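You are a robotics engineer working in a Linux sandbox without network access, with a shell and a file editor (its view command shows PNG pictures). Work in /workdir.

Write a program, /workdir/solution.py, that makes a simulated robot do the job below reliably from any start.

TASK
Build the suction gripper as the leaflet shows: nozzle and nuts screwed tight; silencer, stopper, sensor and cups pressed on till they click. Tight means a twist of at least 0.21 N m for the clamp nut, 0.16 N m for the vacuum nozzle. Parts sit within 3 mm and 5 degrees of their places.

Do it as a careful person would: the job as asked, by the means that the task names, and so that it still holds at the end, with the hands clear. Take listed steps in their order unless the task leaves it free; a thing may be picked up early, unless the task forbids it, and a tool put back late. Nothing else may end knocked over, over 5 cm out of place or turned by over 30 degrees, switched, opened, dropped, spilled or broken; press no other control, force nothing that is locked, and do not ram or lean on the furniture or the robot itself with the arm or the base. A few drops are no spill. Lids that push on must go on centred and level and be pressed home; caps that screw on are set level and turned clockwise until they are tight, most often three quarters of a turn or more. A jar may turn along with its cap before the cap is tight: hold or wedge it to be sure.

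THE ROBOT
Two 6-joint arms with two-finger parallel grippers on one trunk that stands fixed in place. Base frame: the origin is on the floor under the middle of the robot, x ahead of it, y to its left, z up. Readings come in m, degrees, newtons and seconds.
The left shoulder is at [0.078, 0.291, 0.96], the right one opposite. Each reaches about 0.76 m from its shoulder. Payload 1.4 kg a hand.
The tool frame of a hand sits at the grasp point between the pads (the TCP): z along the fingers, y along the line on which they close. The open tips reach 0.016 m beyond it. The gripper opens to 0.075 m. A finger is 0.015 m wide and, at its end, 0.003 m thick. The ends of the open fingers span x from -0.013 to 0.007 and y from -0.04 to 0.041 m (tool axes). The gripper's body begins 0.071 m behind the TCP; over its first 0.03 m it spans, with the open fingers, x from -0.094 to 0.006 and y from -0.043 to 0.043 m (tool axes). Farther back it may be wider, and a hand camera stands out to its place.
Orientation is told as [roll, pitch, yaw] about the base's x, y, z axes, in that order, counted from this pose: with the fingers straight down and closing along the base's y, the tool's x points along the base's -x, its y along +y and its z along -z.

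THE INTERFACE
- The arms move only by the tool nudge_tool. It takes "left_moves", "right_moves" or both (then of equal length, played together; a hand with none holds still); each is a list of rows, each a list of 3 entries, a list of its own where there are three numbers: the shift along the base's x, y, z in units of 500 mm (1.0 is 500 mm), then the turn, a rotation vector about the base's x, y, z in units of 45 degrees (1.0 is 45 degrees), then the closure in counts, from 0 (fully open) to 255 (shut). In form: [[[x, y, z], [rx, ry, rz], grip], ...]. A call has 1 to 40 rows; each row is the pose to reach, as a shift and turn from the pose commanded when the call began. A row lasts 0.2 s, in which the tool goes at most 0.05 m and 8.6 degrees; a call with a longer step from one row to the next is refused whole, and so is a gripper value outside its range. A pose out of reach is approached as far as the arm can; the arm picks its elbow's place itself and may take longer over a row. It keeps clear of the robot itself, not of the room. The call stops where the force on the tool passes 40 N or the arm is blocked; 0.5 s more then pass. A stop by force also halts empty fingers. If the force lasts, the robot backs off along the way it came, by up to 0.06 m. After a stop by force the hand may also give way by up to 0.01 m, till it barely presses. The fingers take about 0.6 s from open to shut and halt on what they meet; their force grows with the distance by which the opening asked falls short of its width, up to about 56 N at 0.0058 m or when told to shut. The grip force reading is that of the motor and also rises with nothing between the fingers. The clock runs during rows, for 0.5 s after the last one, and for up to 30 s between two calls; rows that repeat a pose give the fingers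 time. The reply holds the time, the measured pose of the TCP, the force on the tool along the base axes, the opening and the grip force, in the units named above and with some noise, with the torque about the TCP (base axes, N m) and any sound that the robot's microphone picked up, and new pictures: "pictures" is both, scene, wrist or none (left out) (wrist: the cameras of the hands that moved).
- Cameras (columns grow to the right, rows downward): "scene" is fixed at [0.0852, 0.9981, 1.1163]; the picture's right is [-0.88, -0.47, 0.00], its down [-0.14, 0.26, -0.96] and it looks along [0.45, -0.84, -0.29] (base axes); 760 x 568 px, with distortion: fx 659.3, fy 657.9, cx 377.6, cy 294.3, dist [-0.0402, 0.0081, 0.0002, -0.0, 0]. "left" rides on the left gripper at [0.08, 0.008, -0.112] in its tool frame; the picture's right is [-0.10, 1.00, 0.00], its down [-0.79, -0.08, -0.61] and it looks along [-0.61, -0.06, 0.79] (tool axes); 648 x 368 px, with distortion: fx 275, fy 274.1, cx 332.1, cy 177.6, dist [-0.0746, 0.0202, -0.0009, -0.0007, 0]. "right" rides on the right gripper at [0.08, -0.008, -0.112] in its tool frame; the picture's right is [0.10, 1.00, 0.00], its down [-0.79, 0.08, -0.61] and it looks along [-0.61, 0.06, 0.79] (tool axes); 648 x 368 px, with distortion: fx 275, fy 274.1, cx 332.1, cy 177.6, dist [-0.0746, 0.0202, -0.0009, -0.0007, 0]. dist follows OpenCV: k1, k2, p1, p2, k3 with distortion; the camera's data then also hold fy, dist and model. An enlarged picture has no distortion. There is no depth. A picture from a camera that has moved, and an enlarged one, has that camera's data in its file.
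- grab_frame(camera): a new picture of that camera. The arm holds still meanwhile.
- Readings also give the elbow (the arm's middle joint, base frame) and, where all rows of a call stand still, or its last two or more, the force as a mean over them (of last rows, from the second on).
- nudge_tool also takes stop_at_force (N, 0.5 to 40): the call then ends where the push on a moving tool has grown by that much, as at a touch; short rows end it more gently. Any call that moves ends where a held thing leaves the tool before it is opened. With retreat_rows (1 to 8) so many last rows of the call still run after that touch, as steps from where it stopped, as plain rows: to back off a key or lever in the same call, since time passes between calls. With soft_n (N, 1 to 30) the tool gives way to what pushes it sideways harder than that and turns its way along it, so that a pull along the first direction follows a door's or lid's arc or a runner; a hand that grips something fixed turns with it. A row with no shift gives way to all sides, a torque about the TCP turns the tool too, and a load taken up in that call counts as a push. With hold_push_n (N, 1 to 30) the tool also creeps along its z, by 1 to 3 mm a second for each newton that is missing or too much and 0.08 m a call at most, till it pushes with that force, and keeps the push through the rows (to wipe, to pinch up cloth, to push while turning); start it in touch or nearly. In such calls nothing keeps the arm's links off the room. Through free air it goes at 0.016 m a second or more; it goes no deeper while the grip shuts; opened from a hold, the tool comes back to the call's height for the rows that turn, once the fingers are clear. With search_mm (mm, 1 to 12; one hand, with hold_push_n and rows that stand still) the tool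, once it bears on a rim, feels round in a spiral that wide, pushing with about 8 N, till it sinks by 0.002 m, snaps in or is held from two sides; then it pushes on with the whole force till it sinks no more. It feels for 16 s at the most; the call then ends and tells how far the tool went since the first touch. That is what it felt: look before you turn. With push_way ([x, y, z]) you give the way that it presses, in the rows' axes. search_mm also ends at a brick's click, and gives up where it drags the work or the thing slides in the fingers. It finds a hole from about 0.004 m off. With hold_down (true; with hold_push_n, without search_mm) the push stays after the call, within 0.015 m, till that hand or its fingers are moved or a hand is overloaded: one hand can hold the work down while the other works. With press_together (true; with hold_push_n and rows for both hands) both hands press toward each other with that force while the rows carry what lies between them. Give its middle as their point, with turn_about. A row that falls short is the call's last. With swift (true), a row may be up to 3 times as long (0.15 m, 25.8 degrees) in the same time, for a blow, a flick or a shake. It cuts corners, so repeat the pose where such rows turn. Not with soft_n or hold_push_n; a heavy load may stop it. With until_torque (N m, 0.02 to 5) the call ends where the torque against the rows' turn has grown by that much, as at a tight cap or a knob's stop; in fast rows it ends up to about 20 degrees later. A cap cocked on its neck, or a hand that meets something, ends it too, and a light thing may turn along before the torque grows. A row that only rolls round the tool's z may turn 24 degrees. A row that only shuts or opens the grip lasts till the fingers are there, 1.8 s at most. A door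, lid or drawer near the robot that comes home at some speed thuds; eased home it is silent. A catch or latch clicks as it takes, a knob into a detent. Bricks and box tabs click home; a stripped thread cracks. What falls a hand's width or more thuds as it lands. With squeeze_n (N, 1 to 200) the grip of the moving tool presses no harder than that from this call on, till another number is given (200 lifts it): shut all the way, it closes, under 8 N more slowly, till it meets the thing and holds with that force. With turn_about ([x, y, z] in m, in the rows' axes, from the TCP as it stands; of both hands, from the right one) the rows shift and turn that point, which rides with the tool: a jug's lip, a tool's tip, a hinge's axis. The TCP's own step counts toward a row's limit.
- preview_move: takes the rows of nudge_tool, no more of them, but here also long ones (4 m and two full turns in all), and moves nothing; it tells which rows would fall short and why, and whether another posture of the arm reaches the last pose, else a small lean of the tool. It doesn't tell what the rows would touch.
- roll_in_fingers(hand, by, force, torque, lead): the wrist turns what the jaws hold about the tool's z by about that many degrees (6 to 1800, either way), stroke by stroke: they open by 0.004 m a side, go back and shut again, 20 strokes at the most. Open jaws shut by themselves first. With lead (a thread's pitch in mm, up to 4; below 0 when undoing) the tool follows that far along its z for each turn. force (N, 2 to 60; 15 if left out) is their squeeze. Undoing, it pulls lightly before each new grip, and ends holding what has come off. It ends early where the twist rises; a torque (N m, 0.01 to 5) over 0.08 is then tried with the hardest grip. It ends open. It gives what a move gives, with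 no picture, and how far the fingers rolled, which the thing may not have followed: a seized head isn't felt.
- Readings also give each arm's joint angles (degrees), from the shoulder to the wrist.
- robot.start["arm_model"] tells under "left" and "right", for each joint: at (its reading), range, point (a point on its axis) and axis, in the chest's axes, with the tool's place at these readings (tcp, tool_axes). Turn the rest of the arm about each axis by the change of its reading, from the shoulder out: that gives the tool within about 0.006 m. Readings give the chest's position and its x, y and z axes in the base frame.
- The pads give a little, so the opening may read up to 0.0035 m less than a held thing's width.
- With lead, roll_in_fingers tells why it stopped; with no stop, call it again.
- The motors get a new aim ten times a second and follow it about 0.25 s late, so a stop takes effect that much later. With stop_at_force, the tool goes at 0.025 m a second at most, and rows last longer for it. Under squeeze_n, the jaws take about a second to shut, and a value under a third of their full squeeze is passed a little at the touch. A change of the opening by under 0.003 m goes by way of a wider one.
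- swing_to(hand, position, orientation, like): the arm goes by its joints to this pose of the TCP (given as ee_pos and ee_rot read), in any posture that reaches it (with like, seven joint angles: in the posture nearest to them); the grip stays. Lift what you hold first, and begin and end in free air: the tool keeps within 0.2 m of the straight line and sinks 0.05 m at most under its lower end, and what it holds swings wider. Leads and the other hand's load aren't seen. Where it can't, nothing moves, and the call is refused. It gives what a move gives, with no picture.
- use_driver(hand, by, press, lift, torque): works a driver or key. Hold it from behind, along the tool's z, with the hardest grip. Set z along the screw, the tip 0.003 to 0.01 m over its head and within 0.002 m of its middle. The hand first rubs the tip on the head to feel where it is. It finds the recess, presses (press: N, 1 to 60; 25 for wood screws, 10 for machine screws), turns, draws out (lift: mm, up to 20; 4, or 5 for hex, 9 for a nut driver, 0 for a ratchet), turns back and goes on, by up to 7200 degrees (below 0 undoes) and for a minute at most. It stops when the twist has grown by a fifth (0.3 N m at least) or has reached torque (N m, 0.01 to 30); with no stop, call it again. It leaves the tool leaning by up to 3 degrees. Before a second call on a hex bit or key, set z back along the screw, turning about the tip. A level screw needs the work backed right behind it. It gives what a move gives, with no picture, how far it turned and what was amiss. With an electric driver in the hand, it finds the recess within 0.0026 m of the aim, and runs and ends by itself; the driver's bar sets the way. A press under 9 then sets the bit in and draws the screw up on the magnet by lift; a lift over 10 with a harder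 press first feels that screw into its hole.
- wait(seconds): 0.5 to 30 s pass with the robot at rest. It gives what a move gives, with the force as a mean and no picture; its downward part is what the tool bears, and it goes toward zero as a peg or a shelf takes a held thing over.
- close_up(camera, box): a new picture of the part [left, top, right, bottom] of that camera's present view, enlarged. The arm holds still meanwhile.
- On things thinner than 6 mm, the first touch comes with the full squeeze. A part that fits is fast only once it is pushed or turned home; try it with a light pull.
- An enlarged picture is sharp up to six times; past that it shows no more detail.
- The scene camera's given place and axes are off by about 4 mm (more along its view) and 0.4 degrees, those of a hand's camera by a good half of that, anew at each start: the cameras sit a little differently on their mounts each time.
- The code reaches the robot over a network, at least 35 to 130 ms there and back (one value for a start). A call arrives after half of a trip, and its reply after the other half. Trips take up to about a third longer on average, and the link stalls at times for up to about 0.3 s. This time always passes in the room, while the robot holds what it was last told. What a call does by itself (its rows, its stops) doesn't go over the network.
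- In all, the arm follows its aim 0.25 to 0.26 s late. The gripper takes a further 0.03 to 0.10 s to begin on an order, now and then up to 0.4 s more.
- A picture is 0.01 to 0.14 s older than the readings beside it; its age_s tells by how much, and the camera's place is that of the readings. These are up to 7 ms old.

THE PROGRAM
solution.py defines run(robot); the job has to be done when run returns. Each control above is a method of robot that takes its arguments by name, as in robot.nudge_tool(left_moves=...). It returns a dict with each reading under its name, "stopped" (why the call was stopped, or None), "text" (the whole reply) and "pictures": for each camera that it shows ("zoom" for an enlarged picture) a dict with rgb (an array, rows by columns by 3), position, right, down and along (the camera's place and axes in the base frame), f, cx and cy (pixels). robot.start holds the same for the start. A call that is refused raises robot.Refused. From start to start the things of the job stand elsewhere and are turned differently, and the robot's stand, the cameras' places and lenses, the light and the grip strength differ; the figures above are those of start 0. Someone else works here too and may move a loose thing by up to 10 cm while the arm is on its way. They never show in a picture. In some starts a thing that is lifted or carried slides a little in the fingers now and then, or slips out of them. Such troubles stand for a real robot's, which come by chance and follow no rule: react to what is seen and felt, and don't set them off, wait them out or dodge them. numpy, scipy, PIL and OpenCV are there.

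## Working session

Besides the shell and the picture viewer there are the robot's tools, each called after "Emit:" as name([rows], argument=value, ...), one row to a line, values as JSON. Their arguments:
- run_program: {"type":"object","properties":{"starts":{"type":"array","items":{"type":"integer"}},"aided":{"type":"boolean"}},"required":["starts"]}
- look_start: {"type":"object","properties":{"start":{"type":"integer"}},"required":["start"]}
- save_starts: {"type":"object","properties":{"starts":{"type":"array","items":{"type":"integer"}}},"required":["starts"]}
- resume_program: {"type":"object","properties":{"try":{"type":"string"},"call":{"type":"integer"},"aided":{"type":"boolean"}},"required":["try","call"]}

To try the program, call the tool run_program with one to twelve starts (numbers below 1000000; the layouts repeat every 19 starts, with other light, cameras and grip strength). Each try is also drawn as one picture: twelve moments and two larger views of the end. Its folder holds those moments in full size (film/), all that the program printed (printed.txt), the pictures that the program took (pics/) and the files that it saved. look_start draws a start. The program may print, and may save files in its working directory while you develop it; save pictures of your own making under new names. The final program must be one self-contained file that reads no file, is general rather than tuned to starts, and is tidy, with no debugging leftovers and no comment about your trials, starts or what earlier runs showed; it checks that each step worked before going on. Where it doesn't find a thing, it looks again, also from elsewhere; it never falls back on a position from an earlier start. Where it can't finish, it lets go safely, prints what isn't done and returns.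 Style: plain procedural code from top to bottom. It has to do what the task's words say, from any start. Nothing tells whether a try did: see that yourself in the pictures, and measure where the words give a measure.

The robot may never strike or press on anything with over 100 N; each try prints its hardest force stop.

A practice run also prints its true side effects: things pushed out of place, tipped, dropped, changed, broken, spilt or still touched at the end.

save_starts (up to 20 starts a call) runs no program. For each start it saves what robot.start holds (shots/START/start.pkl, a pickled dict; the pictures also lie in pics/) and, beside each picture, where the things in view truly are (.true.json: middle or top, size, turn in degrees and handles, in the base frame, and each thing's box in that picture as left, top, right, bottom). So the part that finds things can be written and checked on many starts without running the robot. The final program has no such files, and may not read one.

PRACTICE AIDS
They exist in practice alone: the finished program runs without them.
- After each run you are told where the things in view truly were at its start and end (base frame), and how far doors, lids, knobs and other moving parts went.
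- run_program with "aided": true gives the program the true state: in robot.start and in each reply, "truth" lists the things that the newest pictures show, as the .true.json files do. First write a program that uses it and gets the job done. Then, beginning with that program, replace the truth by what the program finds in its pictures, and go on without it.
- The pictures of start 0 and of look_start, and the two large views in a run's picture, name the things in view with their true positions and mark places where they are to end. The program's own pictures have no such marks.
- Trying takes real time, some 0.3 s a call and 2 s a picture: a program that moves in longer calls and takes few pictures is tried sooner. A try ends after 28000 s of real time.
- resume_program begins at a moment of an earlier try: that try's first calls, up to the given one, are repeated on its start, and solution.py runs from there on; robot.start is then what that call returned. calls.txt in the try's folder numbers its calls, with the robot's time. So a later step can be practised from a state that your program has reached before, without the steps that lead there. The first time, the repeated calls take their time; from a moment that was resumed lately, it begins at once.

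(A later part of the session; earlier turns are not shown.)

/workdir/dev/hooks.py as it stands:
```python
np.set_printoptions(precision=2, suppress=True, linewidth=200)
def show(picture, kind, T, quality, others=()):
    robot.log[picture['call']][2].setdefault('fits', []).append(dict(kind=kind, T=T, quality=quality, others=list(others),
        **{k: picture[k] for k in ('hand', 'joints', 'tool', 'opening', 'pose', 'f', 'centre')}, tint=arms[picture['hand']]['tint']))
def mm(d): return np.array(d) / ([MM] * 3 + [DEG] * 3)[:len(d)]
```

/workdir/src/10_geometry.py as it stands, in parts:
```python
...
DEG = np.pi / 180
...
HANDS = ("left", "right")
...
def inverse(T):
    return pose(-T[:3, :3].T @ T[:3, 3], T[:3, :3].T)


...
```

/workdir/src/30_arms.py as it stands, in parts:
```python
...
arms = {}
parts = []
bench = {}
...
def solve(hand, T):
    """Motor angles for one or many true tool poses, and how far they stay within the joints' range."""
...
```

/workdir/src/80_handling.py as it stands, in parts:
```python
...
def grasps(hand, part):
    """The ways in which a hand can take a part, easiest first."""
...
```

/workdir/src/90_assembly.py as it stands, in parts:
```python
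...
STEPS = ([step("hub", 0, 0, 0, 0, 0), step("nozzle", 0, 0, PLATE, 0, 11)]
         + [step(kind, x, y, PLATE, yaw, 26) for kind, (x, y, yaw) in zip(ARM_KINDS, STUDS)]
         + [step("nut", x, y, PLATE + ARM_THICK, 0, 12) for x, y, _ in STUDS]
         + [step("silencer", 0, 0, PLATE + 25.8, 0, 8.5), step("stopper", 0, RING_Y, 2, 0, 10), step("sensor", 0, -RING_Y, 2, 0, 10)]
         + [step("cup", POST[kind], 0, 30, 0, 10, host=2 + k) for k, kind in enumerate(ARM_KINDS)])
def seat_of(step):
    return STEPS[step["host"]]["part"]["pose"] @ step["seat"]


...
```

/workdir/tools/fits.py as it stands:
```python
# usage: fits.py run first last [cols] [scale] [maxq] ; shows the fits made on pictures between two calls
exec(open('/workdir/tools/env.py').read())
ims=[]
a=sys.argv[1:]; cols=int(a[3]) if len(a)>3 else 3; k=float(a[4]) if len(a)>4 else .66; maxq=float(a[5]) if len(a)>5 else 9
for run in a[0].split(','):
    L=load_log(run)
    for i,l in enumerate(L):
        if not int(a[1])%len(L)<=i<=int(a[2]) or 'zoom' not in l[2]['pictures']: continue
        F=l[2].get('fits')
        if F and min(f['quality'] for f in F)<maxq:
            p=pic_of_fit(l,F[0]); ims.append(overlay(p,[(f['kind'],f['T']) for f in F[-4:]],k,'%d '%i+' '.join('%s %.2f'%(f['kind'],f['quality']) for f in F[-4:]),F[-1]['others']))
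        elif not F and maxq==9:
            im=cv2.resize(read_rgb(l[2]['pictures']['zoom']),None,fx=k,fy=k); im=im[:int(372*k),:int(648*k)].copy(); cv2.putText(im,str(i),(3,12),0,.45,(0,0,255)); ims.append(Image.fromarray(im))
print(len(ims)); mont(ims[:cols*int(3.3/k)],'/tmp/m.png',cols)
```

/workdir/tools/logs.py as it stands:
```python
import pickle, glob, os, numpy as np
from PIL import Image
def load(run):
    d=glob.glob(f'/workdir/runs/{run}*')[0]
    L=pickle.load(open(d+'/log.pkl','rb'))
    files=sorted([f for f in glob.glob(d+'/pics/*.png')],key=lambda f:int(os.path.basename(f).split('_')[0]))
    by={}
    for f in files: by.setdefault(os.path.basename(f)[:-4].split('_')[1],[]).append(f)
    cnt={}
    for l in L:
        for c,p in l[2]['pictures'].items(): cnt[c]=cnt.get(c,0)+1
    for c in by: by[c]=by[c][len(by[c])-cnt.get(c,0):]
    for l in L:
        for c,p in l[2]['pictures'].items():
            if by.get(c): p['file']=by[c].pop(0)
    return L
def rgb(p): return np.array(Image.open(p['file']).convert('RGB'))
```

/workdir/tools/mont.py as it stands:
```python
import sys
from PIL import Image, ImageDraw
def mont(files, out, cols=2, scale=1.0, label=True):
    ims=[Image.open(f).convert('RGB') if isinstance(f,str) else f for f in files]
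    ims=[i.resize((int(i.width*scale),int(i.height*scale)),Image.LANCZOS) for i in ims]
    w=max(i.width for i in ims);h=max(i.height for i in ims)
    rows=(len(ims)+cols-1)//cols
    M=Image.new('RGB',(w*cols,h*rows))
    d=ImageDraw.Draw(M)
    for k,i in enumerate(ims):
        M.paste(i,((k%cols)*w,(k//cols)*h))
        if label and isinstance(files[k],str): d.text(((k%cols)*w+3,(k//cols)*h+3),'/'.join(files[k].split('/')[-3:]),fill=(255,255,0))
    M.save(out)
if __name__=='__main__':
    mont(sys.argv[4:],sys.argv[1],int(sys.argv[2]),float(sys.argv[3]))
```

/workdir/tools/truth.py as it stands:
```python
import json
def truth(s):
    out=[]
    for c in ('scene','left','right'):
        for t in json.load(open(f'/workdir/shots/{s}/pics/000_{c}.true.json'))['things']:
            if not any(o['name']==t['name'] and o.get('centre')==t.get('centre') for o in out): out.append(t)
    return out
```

```bash
cd /workdir && head -32 runs/014_start3/printed.txt; python3 tools/fits.py 014_start3 0 999 4 .5; python3 - <<'E'
exec(open('/workdir/tools/env.py').read())
a,p,b,s,lens=pickle.load(open('runs/012_start3/state_s5.pkl','rb')); arms.update(a); parts[:]=p; bench.update(b); STEPS[0]['part']=p[0]
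for h in HANDS:
  for g in grasps(h,p[2]):
    print(h,g['rank'],g['lean'],'%.1f'%g['cost'],[solve(h,seat_of(STEPS[k])@inverse(g['hold']))[0]/DEG for k in (2,3)]) if g['rank']==0 and g['lean'] in(0,21) else 0
print([n['settle'][0] for l in load_log('014') for n in l[2].get('notes',[]) if 'settle' in n])
E
```

```text
## long None
## long None
## nut ('right', 14, np.float64(2.908851421964492))
   seen [ 2.38 -0.43  0.33  0.    0.    0.  ]
   seen [ 2.56 -1.67  1.05  0.    0.    0.  ]
   width 26.3 [ 0.12  1.45  2.66  0.27 -0.18  0.15]
   in hand 0.78 [-1.27  0.28 -0.91  0.02 -0.66 -0.02]
   in hand 0.89 [ 0.2  -0.   -0.26 -0.03  0.11  0.03]
   settled [-0.06  0.62 14.63] [0.32 0.01] yaw 139.9 Fz -1.3 w 26.3 
   9 [ 0.5   0.27 10.16] [ 0.06 -0.05] yaw 139.9 Fz -1.1 w 26.3 
   3 [0.4  0.41 9.83] [ 0.08 -0.06] yaw 139.9 Fz 2.0 w 26.3 
   -3 [-1.06  1.92  5.14] [ 0.42 -0.18] yaw 139.9 Fz 2.8 w 26.3 
   F3 [-1.27  1.39  4.83] [ 0.4  -0.33] yaw 139.9 Fz 4.6 w 26.3 
   in hand 0.93 [ 0.37  0.06 -0.44 -0.01  0.57  0.01]
   end [-0.88  1.61  5.88] [-0.08 -0.16] yaw 139.9 Fz 0.6 w 26.3 
== checkpoint nut call 45
## silencer ('right', 21, np.float64(4.876551760559815))
   seen [-1.95 -8.61 -0.25  0.    0.    0.  ]
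the silencer lies differently than planned
   seen [ 0.51 -0.75 -0.16  0.    0.    0.  ]
   seen [ 1.89 -0.31 -0.63  0.    0.    0.  ]
   width 17.4 [-0.13  0.5  -1.14 -0.26 -0.14  0.05]
   in hand 0.79 [ 1.22  0.21 -0.43  0.16  0.16 -0.24]
   in hand 0.63 [-0.21  0.04  0.26 -0.03 -0.11  0.05]
   settled [-0.41 -0.25 11.19] [-0.35  0.09] yaw -89.8 Fz -0.3 w 17.4 
   6 [-0.87  0.14  4.82] [ 0.08 -0.2 ] yaw -89.9 Fz -0.4 w 17.4 
   -0 [-0.81  0.21 -0.02] [ 0.17 -0.28] yaw -89.9 Fz -1.0 w 17.4 
   -3 [-1.14  0.42 -0.2 ] [ 0.25 -0.31] yaw -89.8 Fz 0.1 w 17.4 
   F4 [-0.66  0.13 -0.76] [ 0.13 -0.25] yaw -89.9 Fz 1.9 w 17.4 
   F8 [-0.16 -0.27 -1.28] [-0.03 -0.17] yaw -89.8 Fz 5.2 w 17.4 
   F12 [ 0.09 -0.99 -2.99] [-0.08  0.02] yaw -89.8 Fz 8.6 w 17.4 {'heard': 'snap'}
   F16 [ 0.83 -1.23 -3.97] [-0.22  0.18] yaw -89.8 Fz 12.1 w 17.4 
28
left 0 0 0.6 [array([-29.28,  84.36,  13.7 ,  82.64,   1.34,  62.06]), array([-32.34,  43.62,  93.8 ,  43.41,   1.34, 135.13])]
[12, 5, 4, 2, 2, 1]
```

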